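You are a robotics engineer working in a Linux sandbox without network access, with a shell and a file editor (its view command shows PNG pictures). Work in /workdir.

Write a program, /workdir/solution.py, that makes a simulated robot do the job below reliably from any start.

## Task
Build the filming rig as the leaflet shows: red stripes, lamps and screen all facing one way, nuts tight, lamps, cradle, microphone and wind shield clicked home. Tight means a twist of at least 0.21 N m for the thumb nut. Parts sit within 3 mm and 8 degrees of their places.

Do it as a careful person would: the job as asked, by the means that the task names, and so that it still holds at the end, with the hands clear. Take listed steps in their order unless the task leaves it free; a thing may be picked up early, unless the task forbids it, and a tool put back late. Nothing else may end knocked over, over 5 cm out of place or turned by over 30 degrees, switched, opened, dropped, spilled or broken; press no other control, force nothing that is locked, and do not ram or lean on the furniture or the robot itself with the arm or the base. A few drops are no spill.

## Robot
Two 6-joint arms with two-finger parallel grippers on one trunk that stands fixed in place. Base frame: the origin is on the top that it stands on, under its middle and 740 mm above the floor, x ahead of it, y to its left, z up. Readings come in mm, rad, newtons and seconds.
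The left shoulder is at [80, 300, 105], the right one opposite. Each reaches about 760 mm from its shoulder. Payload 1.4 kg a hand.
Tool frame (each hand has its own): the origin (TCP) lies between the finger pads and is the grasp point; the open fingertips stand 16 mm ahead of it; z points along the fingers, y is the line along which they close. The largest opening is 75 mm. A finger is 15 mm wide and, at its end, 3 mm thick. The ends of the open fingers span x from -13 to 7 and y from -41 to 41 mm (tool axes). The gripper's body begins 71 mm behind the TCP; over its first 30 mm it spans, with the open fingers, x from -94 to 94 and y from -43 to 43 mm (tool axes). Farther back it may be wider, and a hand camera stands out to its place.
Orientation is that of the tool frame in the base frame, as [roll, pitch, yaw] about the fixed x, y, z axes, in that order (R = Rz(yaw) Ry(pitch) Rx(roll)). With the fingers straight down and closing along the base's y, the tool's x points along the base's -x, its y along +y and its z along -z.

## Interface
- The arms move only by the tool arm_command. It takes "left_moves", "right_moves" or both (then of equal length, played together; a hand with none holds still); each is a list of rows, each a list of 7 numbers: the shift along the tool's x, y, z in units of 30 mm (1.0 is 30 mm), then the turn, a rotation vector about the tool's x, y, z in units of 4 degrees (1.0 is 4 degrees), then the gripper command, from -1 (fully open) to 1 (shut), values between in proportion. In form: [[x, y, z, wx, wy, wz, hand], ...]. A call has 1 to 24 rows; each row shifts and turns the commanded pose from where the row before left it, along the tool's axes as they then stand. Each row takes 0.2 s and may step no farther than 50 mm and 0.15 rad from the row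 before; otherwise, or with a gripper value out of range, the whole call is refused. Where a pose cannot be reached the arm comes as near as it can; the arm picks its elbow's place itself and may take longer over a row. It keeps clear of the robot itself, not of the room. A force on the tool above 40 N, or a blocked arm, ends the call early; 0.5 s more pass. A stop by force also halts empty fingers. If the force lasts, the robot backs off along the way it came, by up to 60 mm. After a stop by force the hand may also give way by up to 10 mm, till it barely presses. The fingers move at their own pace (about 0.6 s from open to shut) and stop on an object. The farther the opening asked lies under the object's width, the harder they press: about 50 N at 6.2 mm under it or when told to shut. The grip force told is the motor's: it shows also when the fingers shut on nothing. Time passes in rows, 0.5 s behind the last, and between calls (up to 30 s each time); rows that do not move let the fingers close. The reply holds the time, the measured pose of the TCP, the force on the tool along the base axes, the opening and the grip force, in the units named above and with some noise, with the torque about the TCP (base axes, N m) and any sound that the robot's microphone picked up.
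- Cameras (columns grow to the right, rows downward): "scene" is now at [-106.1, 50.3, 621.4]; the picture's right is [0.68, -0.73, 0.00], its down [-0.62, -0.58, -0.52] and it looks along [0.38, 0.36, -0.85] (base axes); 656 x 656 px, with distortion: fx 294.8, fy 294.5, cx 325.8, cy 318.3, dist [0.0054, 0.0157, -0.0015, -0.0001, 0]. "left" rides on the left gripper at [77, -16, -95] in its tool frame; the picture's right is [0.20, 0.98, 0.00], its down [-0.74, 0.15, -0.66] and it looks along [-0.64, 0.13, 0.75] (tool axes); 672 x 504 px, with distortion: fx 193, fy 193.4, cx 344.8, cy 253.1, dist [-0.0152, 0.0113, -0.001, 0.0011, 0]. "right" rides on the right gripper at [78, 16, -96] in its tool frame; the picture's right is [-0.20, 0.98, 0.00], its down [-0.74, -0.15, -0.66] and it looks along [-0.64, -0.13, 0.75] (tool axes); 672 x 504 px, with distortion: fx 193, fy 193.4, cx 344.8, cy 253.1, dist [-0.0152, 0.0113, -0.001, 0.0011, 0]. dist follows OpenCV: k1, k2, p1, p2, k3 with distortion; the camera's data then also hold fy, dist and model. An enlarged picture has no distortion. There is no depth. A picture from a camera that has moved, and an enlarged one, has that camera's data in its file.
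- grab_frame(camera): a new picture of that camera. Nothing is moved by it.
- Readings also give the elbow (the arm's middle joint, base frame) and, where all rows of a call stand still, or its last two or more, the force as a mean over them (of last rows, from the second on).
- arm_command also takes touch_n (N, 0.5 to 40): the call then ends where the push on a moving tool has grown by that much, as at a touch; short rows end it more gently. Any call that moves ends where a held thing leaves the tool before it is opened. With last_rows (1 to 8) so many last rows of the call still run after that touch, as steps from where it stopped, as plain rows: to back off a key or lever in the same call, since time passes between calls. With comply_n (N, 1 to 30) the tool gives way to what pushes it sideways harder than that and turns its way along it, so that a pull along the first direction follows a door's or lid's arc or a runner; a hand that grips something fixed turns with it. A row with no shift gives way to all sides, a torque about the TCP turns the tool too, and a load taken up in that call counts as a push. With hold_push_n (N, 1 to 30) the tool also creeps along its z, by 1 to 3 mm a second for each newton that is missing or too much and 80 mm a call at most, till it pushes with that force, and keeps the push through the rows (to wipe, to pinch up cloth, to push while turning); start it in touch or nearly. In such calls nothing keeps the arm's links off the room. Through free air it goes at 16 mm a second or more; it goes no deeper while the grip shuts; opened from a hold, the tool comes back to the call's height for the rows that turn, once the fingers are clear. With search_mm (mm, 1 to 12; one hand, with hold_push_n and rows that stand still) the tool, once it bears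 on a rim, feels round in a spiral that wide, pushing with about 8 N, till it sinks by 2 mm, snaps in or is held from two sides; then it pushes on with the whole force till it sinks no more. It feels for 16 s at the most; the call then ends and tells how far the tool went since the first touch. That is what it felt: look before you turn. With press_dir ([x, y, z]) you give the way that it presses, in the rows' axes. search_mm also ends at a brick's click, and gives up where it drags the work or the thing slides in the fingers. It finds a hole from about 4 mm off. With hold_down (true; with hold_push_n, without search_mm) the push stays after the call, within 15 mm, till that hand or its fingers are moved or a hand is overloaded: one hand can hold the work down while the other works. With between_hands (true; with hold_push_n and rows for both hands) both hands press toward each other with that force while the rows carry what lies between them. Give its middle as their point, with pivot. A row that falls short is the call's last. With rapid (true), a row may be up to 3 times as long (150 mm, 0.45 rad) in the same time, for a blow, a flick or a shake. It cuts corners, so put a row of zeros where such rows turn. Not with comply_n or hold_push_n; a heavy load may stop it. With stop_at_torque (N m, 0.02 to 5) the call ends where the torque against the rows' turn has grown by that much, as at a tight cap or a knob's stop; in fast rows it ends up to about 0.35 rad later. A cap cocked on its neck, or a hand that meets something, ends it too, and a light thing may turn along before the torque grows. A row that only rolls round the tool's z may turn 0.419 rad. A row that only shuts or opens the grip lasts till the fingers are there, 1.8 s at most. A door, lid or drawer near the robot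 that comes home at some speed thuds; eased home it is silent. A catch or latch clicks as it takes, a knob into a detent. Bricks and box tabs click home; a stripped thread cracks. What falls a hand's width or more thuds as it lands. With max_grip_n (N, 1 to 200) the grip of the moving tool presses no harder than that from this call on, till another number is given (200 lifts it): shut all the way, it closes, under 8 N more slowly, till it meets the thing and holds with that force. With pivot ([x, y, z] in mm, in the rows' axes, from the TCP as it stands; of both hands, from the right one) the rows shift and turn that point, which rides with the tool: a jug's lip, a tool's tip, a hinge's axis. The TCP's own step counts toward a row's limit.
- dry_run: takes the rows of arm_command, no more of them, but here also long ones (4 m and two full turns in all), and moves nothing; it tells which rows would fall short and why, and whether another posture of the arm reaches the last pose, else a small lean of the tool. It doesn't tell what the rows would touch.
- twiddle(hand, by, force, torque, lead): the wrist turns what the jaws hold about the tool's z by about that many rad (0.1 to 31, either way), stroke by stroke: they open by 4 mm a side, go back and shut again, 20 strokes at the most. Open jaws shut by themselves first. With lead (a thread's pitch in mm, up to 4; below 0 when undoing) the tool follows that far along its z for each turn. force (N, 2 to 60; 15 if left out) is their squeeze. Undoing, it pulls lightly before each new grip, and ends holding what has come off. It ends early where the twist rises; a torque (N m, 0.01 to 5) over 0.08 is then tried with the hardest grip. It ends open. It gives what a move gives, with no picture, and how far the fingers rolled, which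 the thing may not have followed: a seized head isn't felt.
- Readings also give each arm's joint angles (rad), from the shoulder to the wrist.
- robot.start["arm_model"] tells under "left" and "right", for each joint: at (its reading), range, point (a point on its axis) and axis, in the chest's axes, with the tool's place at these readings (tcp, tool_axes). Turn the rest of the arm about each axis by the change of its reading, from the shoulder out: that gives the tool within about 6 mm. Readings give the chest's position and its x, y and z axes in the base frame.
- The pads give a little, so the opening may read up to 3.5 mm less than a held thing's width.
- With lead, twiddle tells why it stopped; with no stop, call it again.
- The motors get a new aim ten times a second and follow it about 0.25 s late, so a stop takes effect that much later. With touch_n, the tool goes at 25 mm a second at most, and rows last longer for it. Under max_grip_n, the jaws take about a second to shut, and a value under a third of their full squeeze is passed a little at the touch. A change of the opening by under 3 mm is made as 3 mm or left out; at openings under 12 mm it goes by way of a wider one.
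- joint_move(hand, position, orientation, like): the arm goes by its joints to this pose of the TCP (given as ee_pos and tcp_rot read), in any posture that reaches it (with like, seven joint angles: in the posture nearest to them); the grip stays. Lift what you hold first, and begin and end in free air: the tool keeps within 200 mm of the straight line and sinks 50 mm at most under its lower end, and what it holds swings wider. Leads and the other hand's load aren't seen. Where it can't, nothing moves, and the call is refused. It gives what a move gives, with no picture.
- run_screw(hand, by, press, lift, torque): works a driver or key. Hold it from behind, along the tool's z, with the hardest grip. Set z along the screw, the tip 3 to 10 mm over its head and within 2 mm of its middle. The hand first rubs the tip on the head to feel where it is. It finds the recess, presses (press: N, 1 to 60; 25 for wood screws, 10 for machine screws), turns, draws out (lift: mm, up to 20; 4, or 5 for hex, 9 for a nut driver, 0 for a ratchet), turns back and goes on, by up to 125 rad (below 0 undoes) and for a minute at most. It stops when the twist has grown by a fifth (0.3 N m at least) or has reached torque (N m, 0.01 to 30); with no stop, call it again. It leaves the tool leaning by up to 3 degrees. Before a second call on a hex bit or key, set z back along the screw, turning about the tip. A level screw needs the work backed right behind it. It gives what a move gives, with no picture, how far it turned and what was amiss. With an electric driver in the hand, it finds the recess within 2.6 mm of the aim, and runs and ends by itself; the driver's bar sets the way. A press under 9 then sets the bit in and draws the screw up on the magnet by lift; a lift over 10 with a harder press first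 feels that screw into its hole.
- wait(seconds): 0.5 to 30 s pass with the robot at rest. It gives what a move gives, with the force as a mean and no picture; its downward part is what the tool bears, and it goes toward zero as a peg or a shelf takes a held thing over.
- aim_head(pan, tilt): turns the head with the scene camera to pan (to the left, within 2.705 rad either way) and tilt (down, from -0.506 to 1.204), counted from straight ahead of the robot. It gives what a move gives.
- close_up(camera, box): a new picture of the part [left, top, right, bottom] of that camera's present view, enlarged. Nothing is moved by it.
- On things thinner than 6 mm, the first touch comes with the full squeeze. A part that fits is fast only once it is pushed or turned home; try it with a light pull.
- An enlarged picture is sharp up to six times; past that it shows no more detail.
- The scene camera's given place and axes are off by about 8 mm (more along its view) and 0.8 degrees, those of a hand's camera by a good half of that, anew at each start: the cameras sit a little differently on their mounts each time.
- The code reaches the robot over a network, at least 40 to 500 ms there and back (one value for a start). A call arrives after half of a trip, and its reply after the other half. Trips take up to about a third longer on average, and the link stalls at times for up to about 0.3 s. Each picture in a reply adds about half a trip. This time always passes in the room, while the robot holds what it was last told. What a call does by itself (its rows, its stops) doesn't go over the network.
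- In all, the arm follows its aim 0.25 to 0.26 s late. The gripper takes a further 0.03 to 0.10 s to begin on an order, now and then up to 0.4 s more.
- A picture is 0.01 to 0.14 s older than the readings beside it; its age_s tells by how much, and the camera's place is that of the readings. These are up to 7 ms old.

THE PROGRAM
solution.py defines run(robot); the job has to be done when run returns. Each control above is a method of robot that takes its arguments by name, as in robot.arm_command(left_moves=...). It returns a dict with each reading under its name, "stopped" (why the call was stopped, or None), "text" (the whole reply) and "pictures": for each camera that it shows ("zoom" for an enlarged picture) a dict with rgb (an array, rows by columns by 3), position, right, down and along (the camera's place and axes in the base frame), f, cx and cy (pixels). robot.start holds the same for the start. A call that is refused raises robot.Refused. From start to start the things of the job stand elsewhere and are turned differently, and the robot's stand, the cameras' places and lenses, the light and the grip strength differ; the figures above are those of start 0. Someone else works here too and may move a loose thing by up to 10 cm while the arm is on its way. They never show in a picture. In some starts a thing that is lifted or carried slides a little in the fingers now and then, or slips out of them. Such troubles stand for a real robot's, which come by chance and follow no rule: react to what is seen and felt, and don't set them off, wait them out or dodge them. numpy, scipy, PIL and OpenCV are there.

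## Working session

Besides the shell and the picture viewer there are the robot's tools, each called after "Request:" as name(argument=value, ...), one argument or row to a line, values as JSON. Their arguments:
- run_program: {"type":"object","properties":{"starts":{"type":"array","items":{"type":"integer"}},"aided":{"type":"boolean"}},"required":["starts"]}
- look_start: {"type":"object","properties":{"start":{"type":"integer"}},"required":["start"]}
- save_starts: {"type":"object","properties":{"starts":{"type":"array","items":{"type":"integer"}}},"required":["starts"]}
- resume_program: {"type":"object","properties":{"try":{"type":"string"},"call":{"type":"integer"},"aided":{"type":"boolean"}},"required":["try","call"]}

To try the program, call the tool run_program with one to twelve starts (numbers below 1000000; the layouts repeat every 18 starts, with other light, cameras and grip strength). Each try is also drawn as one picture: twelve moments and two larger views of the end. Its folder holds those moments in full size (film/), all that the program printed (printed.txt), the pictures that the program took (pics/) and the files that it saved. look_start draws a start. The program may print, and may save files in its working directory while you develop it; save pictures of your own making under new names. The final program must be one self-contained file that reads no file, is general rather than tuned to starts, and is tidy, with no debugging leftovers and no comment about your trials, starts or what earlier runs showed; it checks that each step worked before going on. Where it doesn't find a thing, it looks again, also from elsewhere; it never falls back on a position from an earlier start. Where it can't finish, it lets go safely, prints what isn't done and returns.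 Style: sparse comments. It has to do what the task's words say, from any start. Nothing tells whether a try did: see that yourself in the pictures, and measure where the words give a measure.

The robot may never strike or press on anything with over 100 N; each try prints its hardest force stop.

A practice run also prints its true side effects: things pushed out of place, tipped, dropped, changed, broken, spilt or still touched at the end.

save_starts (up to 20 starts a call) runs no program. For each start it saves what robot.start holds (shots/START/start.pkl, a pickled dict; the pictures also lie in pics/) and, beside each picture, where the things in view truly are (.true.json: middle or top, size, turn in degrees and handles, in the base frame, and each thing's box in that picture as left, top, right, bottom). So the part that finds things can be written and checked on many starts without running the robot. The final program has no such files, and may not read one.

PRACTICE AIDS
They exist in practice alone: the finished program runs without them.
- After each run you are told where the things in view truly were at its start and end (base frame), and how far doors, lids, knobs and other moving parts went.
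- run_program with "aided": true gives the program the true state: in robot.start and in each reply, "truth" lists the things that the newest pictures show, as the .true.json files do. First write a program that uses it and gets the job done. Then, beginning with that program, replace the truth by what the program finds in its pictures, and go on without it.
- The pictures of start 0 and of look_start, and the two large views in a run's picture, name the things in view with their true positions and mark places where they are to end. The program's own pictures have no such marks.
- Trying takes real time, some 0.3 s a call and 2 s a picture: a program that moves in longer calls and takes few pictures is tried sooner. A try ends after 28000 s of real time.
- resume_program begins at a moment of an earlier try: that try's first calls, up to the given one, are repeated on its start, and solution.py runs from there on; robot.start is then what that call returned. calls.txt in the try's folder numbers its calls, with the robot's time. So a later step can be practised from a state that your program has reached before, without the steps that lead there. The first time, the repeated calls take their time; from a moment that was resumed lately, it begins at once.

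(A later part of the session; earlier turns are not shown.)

```bash
cd /workdir && sed -n 618,800p solution.py; cat /tmp/cam.py; cat /tmp/seq.py; ls /tmp/*.py /workdir/*.py
```

```text
        return np.minimum(*gaps)


class Body:
    """A thing whose pose is known relative to its parent; local is None until it has been found."""

    def __init__(self, kind, slot, parent=None, local=None):
        self.kind, self.shape, self.slot = kind, SHAPES[kind], slot
        self.parent, self.local, self.share, self.misses = parent, local, np.nan, 0
        self.astray = None      # where it was last seen, once it has fallen
        self.homes = []         # (parent, local) of its slot and its seat
        self.top = self.shape.corners[:, 2].max()

    @property
    def pose(self):
        return self.local if self.parent is None else self.parent.pose @ self.local

    @property
    def corners(self):
        return apply(self.pose, self.shape.corners)

    @property
    def middle(self):
        return apply(self.pose, self.shape.middle)

    @property
    def root(self):
        return self if self.parent is None else self.parent.root

    def known_homes(self):
        return [parent.pose @ local for parent, local in self.homes if parent.root.local is not None]


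class Limb:
    """Where an arm truly is: its readings, corrected by offsets, sag, a fading drift and a tilted stand."""
    DRIFT = np.array([0.15, 0.15, 0.15, 0.25, 0.25, 0.25]) * DEG

    def __init__(self, world, chain, side):
        self.side = side
        self.world, self.chain, self.q, self.errors = world, chain, chain.at, np.zeros((4, 6))
        later = bool(world.limbs)
        self.slot = world.grow(np.r_[np.array([3 * later, 3, 3, 3, 3, 3, 0, 0.2, 0.2, 1, 1, 0]) * DEG, self.DRIFT,
                                     8 * later, 8 * later, 4, DEG, DEG, 0])
        world.limbs.append(self)
        self.tool = world.add("tool", local=self.tool_at(self.q))
        self.camera = world.add("camera", self.tool, chain.mount, 4.5, 0.3)
        self.fingers = [world.add(f"{side} finger {k}", self.tool, frame()) for k in (-1, 1)]

    def bend(self, q):
        return self.errors[0] + self.errors[1] * self.chain.load(q) + self.errors[2]

    def room(self, q):
        """How far the joints are from their limits, and the hand from folding against the forearm, in degrees."""
        true = (q + self.bend(q)) / DEG
        return np.fmin(self.chain.room(q), 87 + np.abs(true[..., 5]) / 14 - true[..., 3])

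    def stand(self):
        return twisted(frame(), self.errors[3], self.chain.foot)

    def tool_at(self, q):
        return self.stand() @ self.chain.forward(q + self.bend(q))[0]

    def joints_for(self, poses, seed=None):
        """The joint readings at which the tool truly has these poses."""
        true = self.chain.solve(inv(self.stand()) @ np.reshape(poses, (-1, 4, 4)), seed)
        return true - self.bend(true - self.bend(true))

    def update(self, reading, angles):
        q = self.chain.solve(reading, np.take(angles, self.chain.JOINTS), np.inf)[0]
        self.fade(np.exp(-norm(q - self.q) / 0.6))
        self.q, self.tool.local = q, self.tool_at(q)

    def fade(self, keep):
        cov, drift = self.world.cov, slice(self.slot.start + 12, self.slot.start + 18)
        self.errors = self.errors * np.c_[[1, 1, keep, 1]]
        cov[drift] *= keep
        cov[:, drift] *= keep
        cov[drift, drift] += np.diag(self.DRIFT ** 2 * (1 - keep ** 2))

    def open_to(self, gap):
        for finger, sign in zip(self.fingers, (-1, 1)):
            finger.local = frame(EY * sign * gap / 2)

    def motion(self):
        _, points, axes = self.chain.forward(self.q + self.bend(self.q))
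        joints = np.c_[np.cross(points, axes), axes].T
        return np.c_[joints, joints * self.chain.load(self.q), joints, carrier(frame(self.chain.foot))]


class World:
    """One Kalman filter over the arms' errors, the cameras' mounts and the poses of all things."""

    def __init__(self):
        self.cov, self.limbs, self.bodies = np.zeros((0, 0)), [], []

    def grow(self, sigma):
        self.cov = block_diag(self.cov, np.diag(np.square(sigma)))
        return slice(len(self.cov) - len(sigma), len(self.cov))

    def add(self, kind, parent=None, local=None, shift=0, turn=0):
        body = Body(kind, self.grow(np.zeros(6)), parent, local)
        self.bodies.append(body)
        self.loosen(body, shift, turn)
        return body

    def known(self):
        return [b for b in self.bodies if b.root.local is not None]

    def things(self, but=None):
        """What is known to stand about, without the hands and their loads."""
        return [b for b in self.known() if b.root.kind != "tool" and b is not but]

    def stand_ins(self):
        """A part that is astray may still be in its slot or seat."""
        return [Body(b.kind, None, None, home) for b in self.bodies
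                if b.local is None and b.astray is not None for home in b.known_homes()]

    def family(self, body):
        return [body] + [b for child in self.bodies if child.parent is body for b in self.family(child)]

    def loosen(self, body, shift, turn, axes=None):
        """Adds doubt to a body's pose, in mm and degrees, in its own frame or in the given one."""
        root = np.diag(np.r_[np.broadcast_to(shift, 3), np.broadcast_to(turn, 3) * DEG])
        if axes is not None:
            root = carrier(inv(body.pose) @ axes) @ root
        self.cov[body.slot, body.slot] += root @ root.T

    def put(self, body, parent, local, shift, turn):
        """Forgets where a body was and sets it at a place."""
        body.parent, body.local = parent, local
        self.cov[body.slot], self.cov[:, body.slot] = 0, 0
        self.loosen(body, shift, turn)

    def attach(self, body, parent):
        """Hands a body over to another parent, with all that is known of its pose."""
        change = np.eye(len(self.cov))
        change[body.slot] = np.linalg.solve(carrier(body.pose), self.motion(body) - self.motion(parent))
        body.local = body.pose if parent is None else inv(parent.pose) @ body.pose
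        body.parent = parent
        self.cov = change @ self.cov @ change.T

    def motion(self, body):
        """How a body's twist about the base frame's origin follows from a change of the state."""
        G = np.zeros((6, len(self.cov)))
        while body is not None:
            G[:, body.slot] = carrier(body.pose)
            for limb in self.limbs:
                if body is limb.tool:
                    G[:, limb.slot] = limb.motion()
            body = body.parent
        return G

    def relative(self, body, other, point):
        """How a body shifts at a point, and turns, relative to another one as the state changes."""
        return carrier(frame(-np.asarray(point))) @ (self.motion(body) - self.motion(other))

    def nudge(self, change):
        for b in self.known():
            b.local = b.local @ frame(change[b.slot][:3], rot(change[b.slot][3:]))
        for limb in self.limbs:
            limb.errors = limb.errors + change[limb.slot].reshape(4, 6)
            limb.tool.local = limb.tool_at(limb.q)

    def measure(self, rows, miss, sigma):
        """Takes in that rows @ (change of state) is miss."""
        gain = np.linalg.solve(rows @ self.cov @ rows.T + np.diag(np.square(sigma)), rows @ self.cov).T
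        self.cov = self.cov - gain @ rows @ self.cov
        self.nudge(gain @ miss)

    def save(self):
        return self.cov.copy(), [limb.errors for limb in self.limbs], [(b.parent, b.local) for b in self.bodies]

    def restore(self, saved):
        self.cov = saved[0].copy()
        for limb, errors in zip(self.limbs, saved[1]):
            limb.errors = errors
        for b, (parent, local) in zip(self.bodies, saved[2]):
            b.parent, b.local = parent, local

    def ways(self, bodies, camera):
        """The few independent changes of state, one sigma each, that move these bodies in the picture."""
        sigma = np.sqrt(np.diag(self.cov).clip(1e-14))
        values, vectors = np.linalg.eigh(self.cov / np.outer(sigma, sigma))
import sys,glob,os,json,numpy as np
d,a,b=sys.argv[1],float(sys.argv[2]),float(sys.argv[3])
calls=[l.split() for l in open(d+'/calls.txt')]
pics=sorted(glob.glob(d+'/pics/*.json'),key=lambda f:int(os.path.basename(f).split('_')[0]))
pics=[p for p in pics if not os.path.basename(p).startswith('000')]
print(len(pics),sum(c[3] in('grab_frame','close_up') for c in calls))
it=iter(pics); line=''; t0=0
for c in calls:
    t=float(c[1]); show=a<=t<=b
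    if c[3] in('grab_frame','close_up'):
        f=next(it); j=json.load(open(f))
        if show: print(line); line=''; print(c[0],c[1],os.path.basename(f)[:-5],np.round(j['position']),np.round(j['along'],2),end='  ')
    elif show: line+=' '+{'arm_command':'A','joint_move':'J','wait':'w'}.get(c[3],c[3])+(f'{t-t0:.1f}' if c[3]!='wait' else '')
    t0=t
print(line)
import sys, glob, os
from PIL import Image, ImageDraw
d, a, b, out = sys.argv[1], int(sys.argv[2]), int(sys.argv[3]), sys.argv[4]
files = sorted(glob.glob(d + "/pics/*.png"), key=lambda f: int(os.path.basename(f).split("_")[0]))
files = [f for f in files if a <= int(os.path.basename(f).split("_")[0]) <= b]
n = 4; W = 400; H = 300
sheet = Image.new("RGB", (W * n, H * ((len(files) + n - 1) // n)))
for i, f in enumerate(files):
    im = Image.open(f).convert("RGB"); im.thumbnail((W, H))
    ImageDraw.Draw(im).text((4, 4), os.path.basename(f), fill=(255, 255, 0))
    sheet.paste(im, (i % n * W, i // n * H))
sheet.save(out); print(len(files))
/tmp/a.py
/tmp/a62.py
/tmp/b.py
/tmp/bt.py
/tmp/c.py
/tmp/cam.py
/tmp/circ.py
/tmp/d.py
/tmp/e.py
/tmp/e1.py
/tmp/e2.py
/tmp/e3.py
/tmp/f.py
/tmp/fr.py
/tmp/h1.py
/tmp/h2.py
/tmp/h3.py
/tmp/j4.py
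/tmp/knee.py
/tmp/knee2.py
/tmp/lean_t.py
/tmp/m.py
/tmp/mont.py
/tmp/n1.py
/tmp/n2.py
/tmp/n3.py
/tmp/offs.py
/tmp/plan_cmp.py
/tmp/pnp.py
/tmp/push_t.py
/tmp/seq.py
/tmp/sh.py
/tmp/short.py
/tmp/short_t.py
/tmp/t30.py
/tmp/t31.py
/tmp/t32.py
/tmp/t33.py
/tmp/t40.py
/tmp/t41.py
/tmp/texts.py
/workdir/bundle.py
/workdir/core.py
/workdir/dev.py
/workdir/devlib.py
/workdir/ed.py
/workdir/fallen.py
/workdir/find_t.py
/workdir/geo.py
/workdir/kin.py
/workdir/knock.py
/workdir/lay.py
/workdir/ov.py
/workdir/ph.py
/workdir/plan_t.py
/workdir/pv.py
/workdir/rd.py
/workdir/rep.py
/workdir/rest_t.py
/workdir/sheet.py
/workdir/solution.py
/workdir/sp.py
/workdir/st.py
/workdir/stiff.py
/workdir/t1.py
/workdir/t10.py
/workdir/t11.py
/workdir/t12.py
/workdir/t13.py
/workdir/t14.py
/workdir/t15.py
/workdir/t16.py
/workdir/t17.py
/workdir/t18.py
/workdir/t19.py
/workdir/t2.py
/workdir/t20.py
/workdir/t21.py
/workdir/t3.py
/workdir/t4.py
/workdir/t5.py
/workdir/t6.py
/workdir/t7.py
/workdir/t8.py
/workdir/t9.py
/workdir/tr.py
/workdir/tru.py
/workdir/up.py
/workdir/upv.py
/workdir/viz.py
```

```bash
cd /workdir && sed -n 800,1085p solution.py
```

```text
        values, vectors = np.linalg.eigh(self.cov / np.outer(sigma, sigma))
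        root = sigma[:, None] * vectors * np.sqrt(values.clip(0))
        moves = np.vstack([self.relative(b, camera, b.middle)
                           * np.repeat([1, np.ptp(b.shape.corners, axis=0).max() / 2], 3)[:, None] for b in bodies])
        _, size, directions = np.linalg.svd(moves @ root, full_matrices=False)
        return root @ directions[size > 0.03].T

    def fit(self, view, bodies):
        """Fits bodies to a picture's edges; returns how much of their outlines was found, 0 to 1."""
        first, ways = self.save(), self.ways(bodies, view.camera)
        blockers = [b for b in self.known() if b is not view.camera and "finger" not in bodies[0].kind]
        z, scatter = np.zeros(ways.shape[1]), np.eye(ways.shape[1])
        rng = np.random.default_rng(0)
        for turn in range(5):
            e = Edges(view, bodies, blockers)
            if len(e.uv) < 12:
                self.restore(first)
                return np.nan
            moves = np.array([(self.motion(b) - self.motion(view.camera)) @ ways for b in bodies])
            J = np.einsum("ij,ijk->ik", e.jacobian(), moves[e.owner])
            sigma = norm(J @ scatter, axis=1)
            scale = view.f[0] / e.depth
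            last = turn == 4 or turn > 0 and np.median(sigma / scale) < 0.7
            e.measure(3 * sigma + 2 + 0.5 * scale)
            fine = np.maximum(0.9 * e.step, 0.3 * scale)
            per_edge = np.bincount(e.edge)[e.edge]
            weight = 1 / ((0.5 * e.step) ** 2 + per_edge * (0.15 ** 2 + (0.15 * scale) ** 2))
            vote = per_edge ** -0.5

            def score(dz, width):
                return e.match(dz @ J.T, width)[1] @ vote - 0.25 * ((z + dz) ** 2).sum(1)

            dz, tries = np.zeros((1, len(z))), int(np.clip(200 * np.median(sigma / scale), 700, 4000))
            for narrow in () if last else (1, 0.4):
                draws = narrow * rng.normal(size=(tries, len(z))) @ scatter.T + dz[rng.integers(len(dz), size=tries)]
                draws = np.vstack([dz, draws])
                dz = draws[np.argsort(-score(draws, fine + 0.25 * narrow * sigma))[:12]]
            dz = np.vstack([dz, np.zeros_like(z)])
            for loose in (0.3, 0.2, 0.12, 0.06, 0.03, 0, 0, 0):
                where, agree = e.match(dz @ J.T, fine + loose * sigma)
                w = agree * weight
                H = (J.T * w[:, None]) @ J + np.eye(len(z))
                dz = np.linalg.solve(H, ((w * where) @ J - z)[..., None])[..., 0]
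            best = score(dz, fine).argmax()
            z, cov = z + dz[best], np.linalg.inv(H[best])
            scatter = np.linalg.cholesky(3 * cov + 0.25 ** (2 * turn + 2) * np.eye(len(z)))
            self.restore(first)
            self.nudge(ways @ z)
            if last:
                break
        self.cov = self.cov - ways @ (np.eye(len(z)) - cov) @ ways.T
        return float(e.match(J @ dz[best], 1.3 * fine)[1] @ vote / vote.sum())


class Trouble(Exception):
    """A step that did not work."""


class Lost(Trouble):
    """A thing that no search has found."""


def tool_pose(point, heading, tilt):
    """Fingers down, leaning by tilt toward the heading; the camera is on the side behind."""
    return frame(point, rot(EZ * heading * DEG) @ rot(-EY * tilt * DEG) @ np.diag([-1.0, 1, -1]))


def cloud(bodies, T):
    """Points on the skin of some bodies, in the frame T."""
    return np.vstack([apply(inv(T) @ b.pose, b.shape.skin) for b in bodies])


class Obstacles:
    def __init__(self, bodies, T=frame()):
        self.items = []
        for b in bodies:
            corners = apply(inv(T), b.corners)
            self.items.append((inv(b.pose) @ T, b.shape, corners.min(0), corners.max(0)))

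    def gap(self, points, most=20.0, table=True):
        """The least distance of some points from these bodies and the table."""
        lo, hi = points.min(0), points.max(0)
        most = min(most, lo[2]) if table else most
        for T, shape, low, high in self.items:
            reach = max(most, 0)
            if (lo < high + reach).all() and (hi > low - reach).all():
                near = ((points > low - reach) & (points < high + reach)).all(1)
                most = min(most, shape.distance(apply(T, points[near]), reach))
        return most


class Arm(Limb):
    """Moves a tool to true poses, as far as the arm's errors are known.

    The joints are springs, so the arm presses by aiming its joints past a target posture.
    """
    STIFFNESS = np.array([80.0, 80, 80, 10, 10, 10])

    def __init__(self, robot, world, side):
        super().__init__(world, Chain(robot.start, side), side)
        self.robot, self.hand, self.width, self.grasp, self.heard, self.sags = robot, -1.0, 0, None, "", False
        self.take(robot.start)
        self.rest()
        self.home = tool_pose(self.chain.foot + (350, 0, 150), 0, 10)
        self.errand, self.snags = self.pose, []     # the pose it last set out for, and those that have led to trouble

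    @property
    def pose(self):
        return self.tool.pose

    @property
    def holds(self):
        return self.squeeze > 1.5 and self.gap > 0.4 * self.width > 0

    def bearing(self, point):
        return np.arctan2(*(point - self.chain.foot)[1::-1]) / DEG

    def rest(self):
        """Takes it that the command is where the tool is."""
        self.aim, self.target, self.trim, self.lead = self.read, self.q, np.zeros(6), np.zeros(6)

    def take(self, reply):
        self.reply, self.read, self.gap = reply, pose_in(reply, self.side), reply[self.side + "_finger_gap"]
        self.squeeze = reply[self.side + "_grasp_force"]
        self.heard += str(reply.get("heard", ""))
        self.update(self.read, reply[self.side + "_joint angles"])
        self.open_to(self.gap)
        self.settled = False

    def pause(self):
        """Reads the arm anew once it has stopped creeping."""
        if not self.settled:
            self.take(self.robot.wait(seconds=0.5))
            self.settled = True

    def rows(self, poses):
        """The rows that lead the command through some poses, each with the pose at which it ends."""
        for start, end in pairwise([self.aim, *poses]):
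            twist = between(start, end)
            n = int(max(norm(twist[:3]) / 48, norm(twist[3:]) / 0.145)) + 1
            for a, b in pairwise(twisted(start, twist * k / n, start[:3, 3]) for k in range(n + 1)):
                step = inv(a) @ b
                yield [float(v) for v in (*step[:3, 3] / 30, *rotvec(step[:3, :3]) / (4 * DEG), self.hand)], b

    def send(self, steps, **options):
        """Runs some rows. One that falls short is the last to run, and the command stays at its pose."""
        rows, ends = zip(*steps)
        self.take(self.robot.arm_command(**{self.side + "_moves": list(rows)}, **options))
        short = re.search(r"out of reach.*?row (\d+)", self.reply["text"])
        self.aim = ends[int(short[1]) - 1 if short else -1]
        return not short

    def play(self, postures, **options):
        """Runs through postures. Rows that end far above a sagging tool count as blocked, so it goes by the joints."""
        poses = [twisted(T, self.trim, T[:3, 3]) for T in self.chain.forward(np.reshape(postures, (-1, 6)))[0]]
        while self.sags and not options and poses and self.command(poses[:4][-1]):
            self.check(self.reply["stopped"])
            poses = poses[4:]
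        steps = list(self.rows(poses))
        for i in range(0, len(steps), 24):
            try:
                if not self.send(steps[i:i + 24], **options) and not self.reply["stopped"]:
                    self.send(self.rows([self.read]))
                    self.check("a pose is out of reach")
                self.check(self.reply["stopped"])
            except self.robot.Refused as refusal:
                self.check(f"refused: {refusal}")

    def check(self, stopped):
        miss = between(self.aim, self.read)
        self.sags |= bool(self.width and -50 < miss[2] < -max(17, 2 * norm(miss[:2])))
        if reason := "it has slipped out" if self.width and not self.holds else stopped:
            self.rest()
            self.sync()
            raise Trouble(reason)

    def command(self, pose):
        """Sets the robot's command to a pose, by a move of the joints, unless that is refused."""
        angles = Rotation.from_matrix(pose[:3, :3]).as_euler("xyz")
        with suppress(self.robot.Refused):
            self.take(self.robot.joint_move(hand=self.side, position=pose[:3, 3].tolist(), orientation=angles.tolist(),
                                            like=list(self.reply[self.side + "_joint angles"])))
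            self.aim = pose
            return True

    def sync(self):
        """Sets the robot's command to the aim anew, since rows only count from the command."""
        self.command(self.aim)

    def aim_fingers(self, gap):
        self.hand = float(np.clip(1 - gap / 37.5, -1, 1))

    def grip(self, gap, width=0, force=200):
        """Sets the opening; a width is that of a part to be held. A light grip is slow to shut."""
        self.aim_fingers(gap)
        self.width, self.sags = 0, False
        with suppress(Trouble):
            self.play([self.target + self.lead] * (1 if force == 200 else 18), max_grip_n=force)
        self.width, self.trim = width, np.zeros(6)

    def twist(self, axis, point):
        """The torque in N m that the joints' springs bring to bear about an axis; friction takes some."""
        turned = twisted(self.tool_at(self.target), np.r_[0, 0, 0, axis * DEG], point)
        way = (self.joints_for(turned, self.target)[0] - self.target) / DEG
        return self.STIFFNESS * (self.target + self.lead - self.q) @ way

    def lead_for(self, q, push, at=None):
        """How far the joints have to aim past postures for the tool to press down at a point with a force."""
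        T, points, axes = self.chain.forward(q + self.bend(q))
        return (np.cross((T[:3, 3] if at is None else at) - points, -EZ * push / 1000) * axes).sum(-1) / self.STIFFNESS

    def follow(self, poses, push=0.0, at=None, **options):
        """Goes through poses close to each other, and ends pressing down at a point with a force."""
        q = self.joints_for(poses, self.target)
        if not np.isfinite(q).all():
            raise Trouble("a pose is out of reach")
        lead = self.lead_for(q[-1], push, at)
        steps = max(len(q), int(np.abs(lead - self.lead).max() / (2 * DEG)) + 1)
        q = q[np.minimum(np.arange(steps), len(q) - 1)] + np.linspace(self.lead, lead, steps + 1)[1:]
        self.target, self.lead = q[-1] - lead, lead
        self.play(q, **options)

    def move(self, goal, step=10.0, **options):
        start = self.tool_at(self.target)
        twist = between(start, goal)
        n = int(max(norm(twist[:3]) / step, norm(twist[3:]) / (step * 0.006))) + 1
        self.follow([twisted(start, twist * (k + 1) / n, start[:3, 3]) for k in range(n)], **options)

    def learn(self, most=14.0):
        """Makes up, from the next move on, for what sag and friction have left of a free move."""
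        self.pause()
        miss = between(self.read, self.chain.forward(self.target)[0])
        if norm(miss[:3]) > most:
            raise Trouble("something is in the hand's way")
        self.trim = self.trim + 0.7 * miss

    def settle(self, goal, within=0.6, tries=3):
        for _ in range(tries):
            self.move(goal)
            self.learn()
            if norm(between(self.pose, goal)[:3]) < within:
                break

    def travel(self, goal, wary=False):
        """Goes by the joints to a pose, around all that is known to stand in the way."""
        end, self.errand = self.joints_for(goal)[0], goal
        if self.room(end) < 0:
            raise Trouble("a pose is out of reach")
        berths = [(35, 0.4), (35, 0.12)] * (wary or self.side == "right") + [(22, 0.4), (14, 0.12)]
        if not (path := next(filter(None, (self.route(self.q, end, *berth) for berth in berths)), None)):
            raise Trouble("there is no clear way for the arm")
        legs = [[]]
        for a, b in pairwise(path):
            n = int(1.5 * self.length(a, b) / 36) + 2
            if len(legs[-1]) + n > 24:
                legs.append([])
            t = np.arange(1, n + 1) / n
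            legs[-1] += list(a + np.outer(t * t * (3 - 2 * t), b - a))
        self.sync()
        self.target, self.lead = end, np.zeros(6)
        for leg in filter(len, legs):
            self.play(leg)
        self.learn(30)

    def rise(self, by):
        goal = shifted(self.pose, by * EZ)
        self.move(self.leaned(goal, goal[:3, 3]), step=6)

    def draw_back(self, by):
        self.move(self.pose @ frame(-by * EZ), step=6)

    def leaned(self, pose, pivot, axis=None, room=1.5):
        """The pose, leaned outward about a point as far as the wrist needs to reach it."""
        outward = np.cross(pose[:3, 3] - self.chain.foot, EZ)
        axis = unit(outward if axis is None else axis * (axis @ outward))
        poses = [twisted(pose, np.r_[0, 0, 0, axis * lean * DEG], pivot) for lean in np.r_[0:6:0.5, 6:25]]
        rooms = self.room(self.joints_for(poses))
        return poses[np.argmax(rooms >= min(room, rooms.max()))]

    @cache
    def opened(self, gap):
        """The bare hand at an opening, in the tool's frame: points on its skin, and its solids."""
        hand = [self.tool, self.camera, *self.fingers]
        self.open_to(min(75, gap))
        points, solids = cloud(hand, self.pose), Obstacles(hand, self.pose)
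        self.open_to(self.gap)
```

```bash
cd /workdir && python3 /tmp/seq.py runs/039_start3006 790 830 /tmp/s3006.png && python3 /tmp/seq.py runs/039_start3013 955 1010 /tmp/s3013.png; cat build.sh; cat ed.py; cat dev.py | head -60; sed -n 1,60p devlib.py; cat viz.py | head -50
```

```text
6
10
#!/bin/bash
cd /workdir; cat src/*.py > core.py
def sub(path,a,b,n=1):
    path=path if '/' in path or path.endswith('.py') else __import__('glob').glob(f'/workdir/src/{path}_*.py')[0]
    s=open(path).read(); assert s.count(a)>=1,(path,a); open(path,'w').write(s.replace(a,b,n))
"""Dev harness: logs replies, draws fits, compares with truth."""
import sys,os,pickle,time,traceback
sys.path.insert(0,'/workdir')
import core
from core import *
np.set_printoptions(precision=2,suppress=True,linewidth=190)
class Proxy:
    def __init__(s,robot): s._r=robot; s.start=robot.start; s.Refused=robot.Refused; s.n=0; s.log=[]; s.truth={}; s.npic=0; s.times={}; s.note(robot.start)
    def note(s,r):
        if r.get('truth'): s.last_truth=r['truth']
    def __getattr__(s,k):
        if k.startswith('_'): raise AttributeError(k)
        f=getattr(s._r,k)
        def call(**kw):
            s.n+=1; t=time.time()
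            try: r=f(**kw)
            except s.Refused as e: s.n-=1; print(f'   [{s.n}] REFUSED',k,str(e)[:300]); raise
            s.note(r); s.times[k]=s.times.get(k,np.zeros(2))+(1,time.time()-t)
            if r.get('pictures'): s.npic+=1
            s.log.append((k,kw,r))
            if r.get('stopped') : print(f'   [{s.n}] STOP',r['stopped'])
            for key in r:
                if 'sound' in key or 'heard' in key: print(f'   [{s.n}] SOUND',key,r[key])
            return r
        return call
class Replay:
    class Refused(Exception): pass
    def __init__(s,path): s.start,s.rec=pickle.load(open(path,'rb')); s.i=0
    def __getattr__(s,k):
        if k.startswith('_'): raise AttributeError(k)
        def call(**kw):
            if s.i>=len(s.rec): raise SystemExit('end of log')
            if k=='wait' and s.rec[s.i][0]!='wait':
                STATE['R'].n-=1; return next(r for _,_,r in s.rec[s.i-1::-1] if 'left_ee_pos' in r)
            kk,_,r=s.rec[s.i]; s.i+=1
            if kk!=k: raise SystemExit(f'diverged at {s.i}: {k} vs {kk}')
            return r
        return call
def overlay(world,view,bodies,s=1):
    im=(255*np.clip(view.rgb*0.8,0,1)**(1/1.4)).astype('u1')
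    if s!=1: im=cv2.resize(im,None,fx=s,fy=s,interpolation=cv2.INTER_CUBIC)
    bl=[b for b in world.known() if b is not view.camera]
    if bodies:
        e=Edges(view,bodies,bl,most=4000)
        if len(e.uv):
            e.measure(np.full(len(e.uv),4.)); ag=e.match(np.zeros(len(e.uv)),np.maximum(1.0,0.4*view.f[0]/e.depth))[1]
            for (u,v),a in zip((e.uv+.5)*s-.5,ag):
                cv2.circle(im,(int(u*16),int(v*16)),11,(0,255,0) if a>.3 else (255,0,255),-1,cv2.LINE_AA,4)
    return im
STATE={'view':None,'R':None,'world':None,'out':'.','verbose':True}
def flush():
    v=STATE['view']
    if v is not None:
        w=STATE['world']
        im=overlay(w,v,[b for b in w.known() if b.kind not in('camera','tool')])
        cv2.imwrite(f"{STATE['out']}/ov{v.n:04d}.jpg",im[:,:,::-1],[1,90]); STATE['view']=None
def hook(R):
    STATE['R']=R
    if getattr(core,'_hooked',0): return
    core._hooked=1
from kin import *
import pickle, cv2
np.set_printoptions(precision=2,suppress=True,linewidth=170)
def logR(R): return Rot.from_matrix(R).as_rotvec()
def ori(az,tilt,roll=0): return Rz(az)@Ry(-tilt)@Rz(roll)@DOWN
class Dev:
    def __init__(s,robot,start=None):
        s.r=robot; s.last=robot.start
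        s.K=Kin(robot.start['arm_model']['left']) if 'arm_model' in robot.start else load(start)
        s.cp,s.cR=s.pose(); s.g=-1; s.log=[]; s.truth={}
    def pose(s): return np.array(s.last['left_ee_pos']),Rot.from_euler('xyz',s.last['left_tcp_rot']).as_matrix()
    def q(s): return np.array(s.last['left_joint angles'])[[0,1,3,4,5,6]]
    def rows(s,poses,**kw):
        rows=[]
        for p,R in poses:
            rows.append(list(s.cR.T@(p-s.cp)/30)+list(logR(s.cR.T@R)/np.radians(4))+[s.g]); s.cp,s.cR=p,R
        for i in range(0,len(rows),24):
            s.last=s.r.arm_command(left_moves=rows[i:i+24],**kw)
            if s.last['stopped']:
                print('STOP',s.last['stopped']); s.cp,s.cR=s.pose(); break
        return s.last
    def jmove(s,p,R):
        q0,_,_=s.K.ik(s.cp,s.cR,s.q()); q1,e,m=s.K.ik(np.array(p,float),R,[-np.radians(az(p)),.2,1.4,1.3,1.57,0])
        if e>.1 or m.min()<0: print('unreachable',p,q1,e); return False
        n=1
        while True:
            P=[s.K.fk(q0+(q1-q0)*i/n)[:2] for i in range(n+1)]
            if all(np.linalg.norm(a[0]-b[0])<40 and np.linalg.norm(logR(a[1].T@b[1]))<.14 for a,b in zip(P,P[1:])): break
            n+=1
        s.rows(P[1:]); return True
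    def line(s,p,R=None,step=20,**kw):
        p=np.array(p,float);R=s.cR if R is None else R
        w=logR(s.cR.T@R);n=int(max(1,np.ceil(np.linalg.norm(p-s.cp)/step),np.ceil(np.linalg.norm(w)/.1)))
        return s.rows([(s.cp+(p-s.cp)*i/n,s.cR@rv(w*i/n)) for i in range(1,n+1)],**kw)
    def grip(s,g,**kw):
        s.g=g; return s.rows([(s.cp,s.cR)],**kw)
    def snap(s,tag='',box=None,cam='left'):
        r=s.r.grab_frame(camera=cam) if box is None else s.r.close_up(camera=cam,box=[int(round(b)) for b in box])
        p=dict(r['pictures'][cam if box is None else 'zoom']); p['tag']=tag; p['cam']=cam; p['box']=box
        p['read']={k:v for k,v in s.last.items() if k not in('pictures','text','truth')}; p['truth']=r.get('truth'); p['cmd']=(s.cp,s.cR)
        s.log.append(p); return p
    def zoom(s,X,half,tag=''):
        p,R=s.pose(); c=p+R@[77,-16,-95]
        ax=np.array([[.2,.98,0],[-.74,.15,-.66],[-.64,.13,.75]])
        d=ax@R.T@(np.array(X)-c); u=d[0]/d[2]*193+344.8; v=d[1]/d[2]*193+253.1; h=max(56,half*193/d[2])
        u=np.clip(u,h,672-h);v=np.clip(v,h*.75,504-h*.75)
        return s.snap(tag,[u-h,v-h*.75,u+h,v+h*.75])
    def save(s,n='log.pkl'): pickle.dump(s.log,open(n,'wb'))
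def az(p): return np.degrees(np.arctan2(p[1]-300,p[0]-60))
from old.core0 import *
from sheet import sheet
import pickle
np.set_printoptions(precision=2,suppress=True,linewidth=170)
def draw(view,bodies,blockers=(),s=1,crop=None,col=(0,255,0),gain=1.4):
    im=(255*np.clip(view.rgb*0.8,0,1)**(1/gain)).astype('u1')
    if s!=1: im=cv2.resize(im,None,fx=s,fy=s,interpolation=cv2.INTER_CUBIC)
    if bodies:
        e=Edges(view,bodies,blockers,most=5000)
        if len(e.uv):
            e.measure(np.full(len(e.uv),4.)); ag=e.match(np.zeros(len(e.uv)),np.maximum(1.0,0.4*view.f[0]/e.depth))[1]
            for (u,v),a in zip((e.uv+.5)*s-.5,ag):
                cv2.circle(im,(int(u*16),int(v*16)),12,col if a>.3 else (255,0,255),-1,cv2.LINE_AA,4)
    if crop is not None:
        x0,y0,x1,y1=[int(c*s) for c in crop]; im=im[max(0,y0):y1,max(0,x0):x1]
    return im
def rect(view,T,ur,vr,s=4,grid=10,gain=1.5):
    """rectify on the xy plane of T; image right=+x of T, up=+y"""
    u,v=np.meshgrid(np.arange(ur[0],ur[1],1/s),np.arange(vr[1],vr[0],-1/s))
    uv,d=view.project(apply(T,np.stack([u,v,0*u],-1)))
    im=cv2.remap(view.rgb,uv.astype('f4'),None,cv2.INTER_CUBIC)
    im=(255*np.clip(im*0.8,0,1)**(1/gain)).astype('u1')
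    ov=im.copy()
    for x in np.arange(np.ceil(ur[0]/grid)*grid,ur[1],grid):
        c=int(round((x-ur[0])*s)); cv2.line(ov,(c,0),(c,im.shape[0]),(0,255,255),1); cv2.putText(im,'%g'%x,(c+1,im.shape[0]-3),0,.35,(255,0,0),1)
    for y in np.arange(np.ceil(vr[0]/grid)*grid,vr[1],grid):
        c=int(round((vr[1]-y)*s)); cv2.line(ov,(0,c),(im.shape[1],c),(0,255,255),1); cv2.putText(im,'%g'%y,(1,c-1),0,.35,(255,0,0),1)
    return cv2.addWeighted(im,.8,ov,.2,0)
def truth_pose(t): return frame([t['centre'][0],t['centre'][1],t['foot_top_z'][0]],yaw=t['yaw']-90)
def read_pose(r): return frame(r['left_ee_pos'],Rotation.from_euler('xyz',r['left_tcp_rot']).as_matrix())
```

View /tmp/s3006.png

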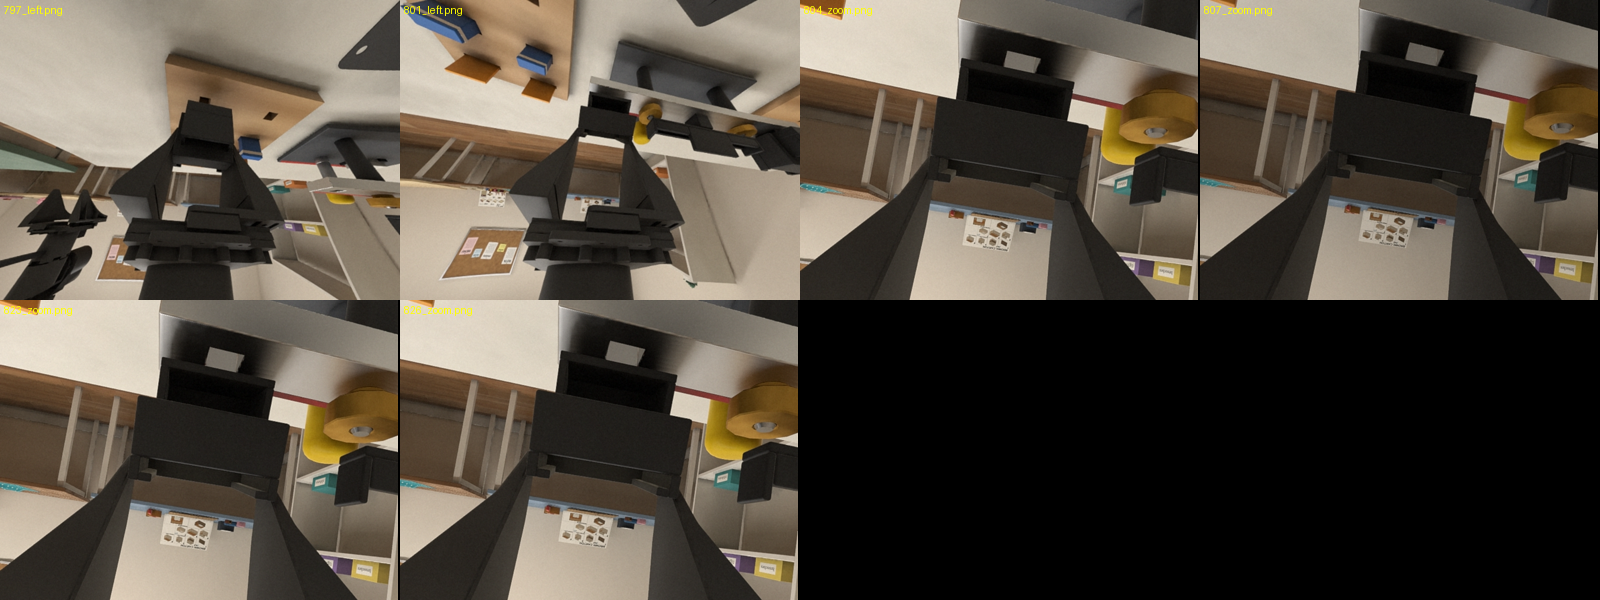

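View /tmp/s3013.png

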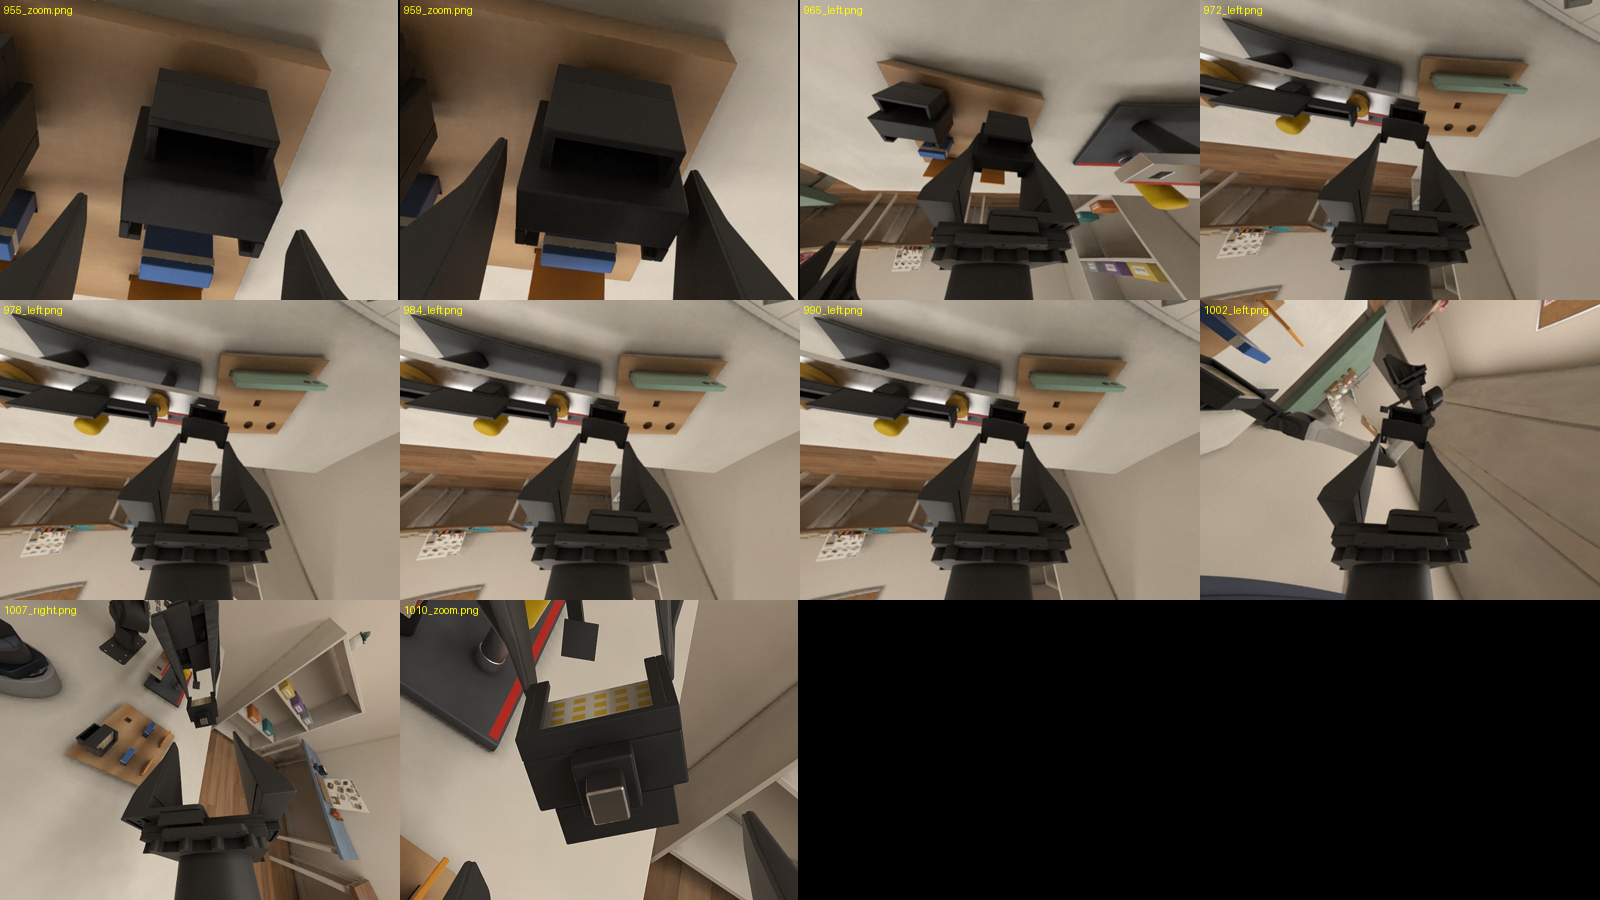

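```bash
cd /workdir && grep -n "^class View" -A62 solution.py; grep -n "def pose_of" -A6 solution.py; cat runs/039_start3006/pics/801_left.json; ls shots | tr '\n' ' '; ls runs/039_start3006/pics | head -8; grep -n '"lamp":' -B1 -A12 solution.py | head -60
```

```text
420:class View:
421-    """A picture without distortion, its colours as fractions of white, seen by a camera at rest."""
422-
423-    def __init__(self, picture, camera, white):
424-        rgb = np.ascontiguousarray(picture["rgb"])
425-        self.camera = camera
426-        self.f = np.array([picture["f"], picture.get("fy", picture["f"])])
427-        self.c = np.array([picture["cx"], picture["cy"]])
428-        self.size = np.array(rgb.shape[1::-1])
429-        if picture.get("dist") is not None:
430-            K = np.array([[self.f[0], 0, self.c[0]], [0, self.f[1], self.c[1]], [0, 0, 1]])
431-            maps = cv2.initUndistortRectifyMap(K, np.asarray(picture["dist"], float), None, K, tuple(self.size), cv2.CV_32FC1)
432-            rgb = cv2.remap(rgb, *maps, cv2.INTER_CUBIC, borderValue=0)
433-            self.valid = cv2.remap(np.ones(rgb.shape[:2], np.uint8), *maps, cv2.INTER_NEAREST, borderValue=0)
434-        else:
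435-            self.valid = np.ones(rgb.shape[:2], np.uint8)
436-        self.valid = cv2.erode(self.valid, np.ones((9, 9), np.uint8), borderValue=0)
437-        self.rgb = rgb / np.float32(white)
438-
439-    @property
440-    def pose(self):
441-        return self.camera.pose
442-
443-    def project(self, points):
444-        p = apply(inv(self.pose), points)
445-        return p[..., :2] / np.maximum(p[..., 2:], 1e-3) * self.f + self.c, p[..., 2]
446-
447-    def inside(self, uv):
448-        col, row = np.clip(uv, 0, self.size - 1).astype(int).T
449-        return self.valid[row, col] > 0
450-
451-    def cover(self, points, radius):
452-        """Leaves out what lies behind balls round these points."""
453-        for uv, depth in zip(*self.project(points)):
454-            if depth > radius:
455-                cv2.circle(self.valid, uv.astype(int).tolist(), int(radius * self.f[0] / depth), 0, -1)
456-
457-
458-class Edges:
459-    """The visible edge points of some bodies in a view, and the picture's edges near them."""
460-
461-    def __init__(self, view, bodies, blockers, most=700):
462-        eye = view.pose[:3, 3]
463-        parts = []
464-        for k, body in enumerate(bodies):
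465-            s = body.shape.samples(apply(inv(body.pose), eye))
466-            R = body.pose[:3, :3]
467-            s = np.c_[apply(body.pose, s[:, :3]), s[:, 3:6] @ R.T, s[:, 6:9] @ R.T, s[:, 9:12] @ R.T,
468-                      s[:, 12], s[:, 13] + 1000 * k, np.full(len(s), k)]
469-            uv, depth = view.project(s[:, :3])
470-            keep = view.inside(uv) & (depth > 25)
471-            s, uv = s[keep], uv[keep]
472-            cell = np.floor(uv / 3) @ (1, 1000) + s[:, 13] * 1e6
473-            parts.append(s[np.sort(np.unique(cell, return_index=True)[1])])
474-        s = np.vstack(parts)
475-        hidden = np.zeros(len(s), bool)
476-        for other in blockers:
477-            T = inv(other.pose)
478-            own = np.array([b is other for b in bodies])[s[:, 14].astype(int)]
479-            for group, lift, margin in ((own, 0.3 + other.shape.bevel / 2, -0.05), (~own, 1.2, 0.6)):
480-                i = np.flatnonzero(group & ~hidden)
481-                hidden[i] = other.shape.hides(apply(T, s[i, :3] + lift * s[i, 9:12]), apply(T, eye), margin)
482-        s = s[~hidden]
415:def pose_of(picture):
416-    """A camera's pose as the readings have it: x right, y down, z along."""
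417-    return frame(picture["position"], Rotation.from_matrix(np.c_[picture["right"], picture["down"], picture["along"]]).as_matrix())
418-
419-
420-class View:
421-    """A picture without distortion, its colours as fractions of white, seen by a camera at rest."""
{"position": [100.3, 252.0, 240.7], "right": [-0.1763, 0.9841, 0.0191], "down": [0.5199, 0.0766, 0.8508], "along": [0.8358, 0.1599, -0.5253], "f": 193.0, "cx": 344.8, "cy": 253.1, "fy": 193.4, "dist": [-0.0152, 0.0113, -0.001, 0.0011, 0], "model": "radial", "age_s": 0.077}0 1 10 11 12 13 14 15 16 17 2 3 4 5 6 7 8 9 000_left.json
000_left.png
000_right.json
000_right.png
000_scene.json
000_scene.png
006_left.json
006_left.png
361-    "bar": bar_shape(),
362:    "lamp": lamp_shape(),
363-    "cradle": cradle_shape(),
364-    "battery": battery_shape(),
365-    "lamp tray": tray_shape([(x, y, *half) for x, *half in ((-50, 7.1, 7.1), (10, 7.1, 19.2), (60, 3, 24.2)) for y in (-48, 48)]),
366-    "phone tray": tray_shape([(-60, 0, 5.5, 74.7), (-5, 0, 7.1, 7.1)], [(55, -62, 7.2), (55, 0, 12.2), (55, 62, 12.2)]),
367-    "filter": Shape().box(both(1.7), both(22.8), (0, 61.9), "orange"),
368-    "phone": phone_shape(),
369-    "tube": Shape().cylinder(10.85, (0, 80), "dark").circle(4.4, (0, 0, 80), "dark").circle(4.4, (0, 0, 0), "dark", -EZ),
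370-    "microphone": Shape().cylinder(5.9, (0, 12), "any", rims=(0,)).cylinder(10.8, (12, 58), "any")
371-                         .cylinder(8.9, (58, 79.6), "grey", rims=(1,)),
372-    "shield": shield_shape(),
373-    "nut": nut_shape(),
374-    "remote": Shape().box(both(14.6), both(24.6), (0, 17.9), "light")
--
1381-                    (0, 17.2, spots(0, (40, -40, 62, -62), 42)), (2, 15.5, spots(-5, (45, -45), 44))], 12, clicks=True),
1382:    "lamp": Part(holds(53.6, spots(0, 0, (52, 58, 46, 64)) + [(6, 0, 64)], ALONG, range(-10, 45, 5)),
1383-                 [(1, 53.6, spots((3, -4, 10), 0, (47, 32, 62))), (0, 35.7, spots(-8, 0, (42, 52))),
1384-                  (2, 49.6, spots(0, (18, -18), 47)), (1, 18, spots(0, 0, 17))], 12, clicks=True),
1385-    "battery": Part(holds(35.6, [(-1, 0, 51), (0, 0, 45)], ALONG, range(-10, 55, 5), (0, 4, 11))
1386-                    + holds(11.7, spots(0, 0, (52, 46)), ACROSS, range(-45, 70, 5), (4, 11)),
1387-                    [(1, 35.6, spots(0, 0, (27, 10, 44))), (0, 11.7, spots(0, (0, 9, -9), (27, 10, 44))),
1388-                     (2, 53.9, spots(0, 0, 27))], 28, rim=10),
1389-    "filter": Part(holds(45.6, spots(-2, 0, (55, 48)), ALONG, range(-10, 55, 5), (8, 15))
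1390-                   + holds(3.4, spots(0, 0, (57, 50)), ACROSS, range(-45, 70, 5), (8, 15)),
1391-                   [(1, 45.6, spots(0, 0, (31, 12, 50))), (0, 3.4, spots(0, (0, 13, -13), (31, 10, 52))),
1392-                    (2, 61.9, spots(0, 0, 31))], 46),
1393-    "phone": Part(holds(8.4, spots(0, (0, 20, -20, 45, -45, 58, -58), (56, 42)), ACROSS, range(-45, 80, 5)),
1394-                  [(0, 8.4, spots(0, (0, 30, -30, 56, -56), (54, 17))), (2, 70.6, spots(0, (0, 28, -28), 35.3))], 19, rim=15),
```

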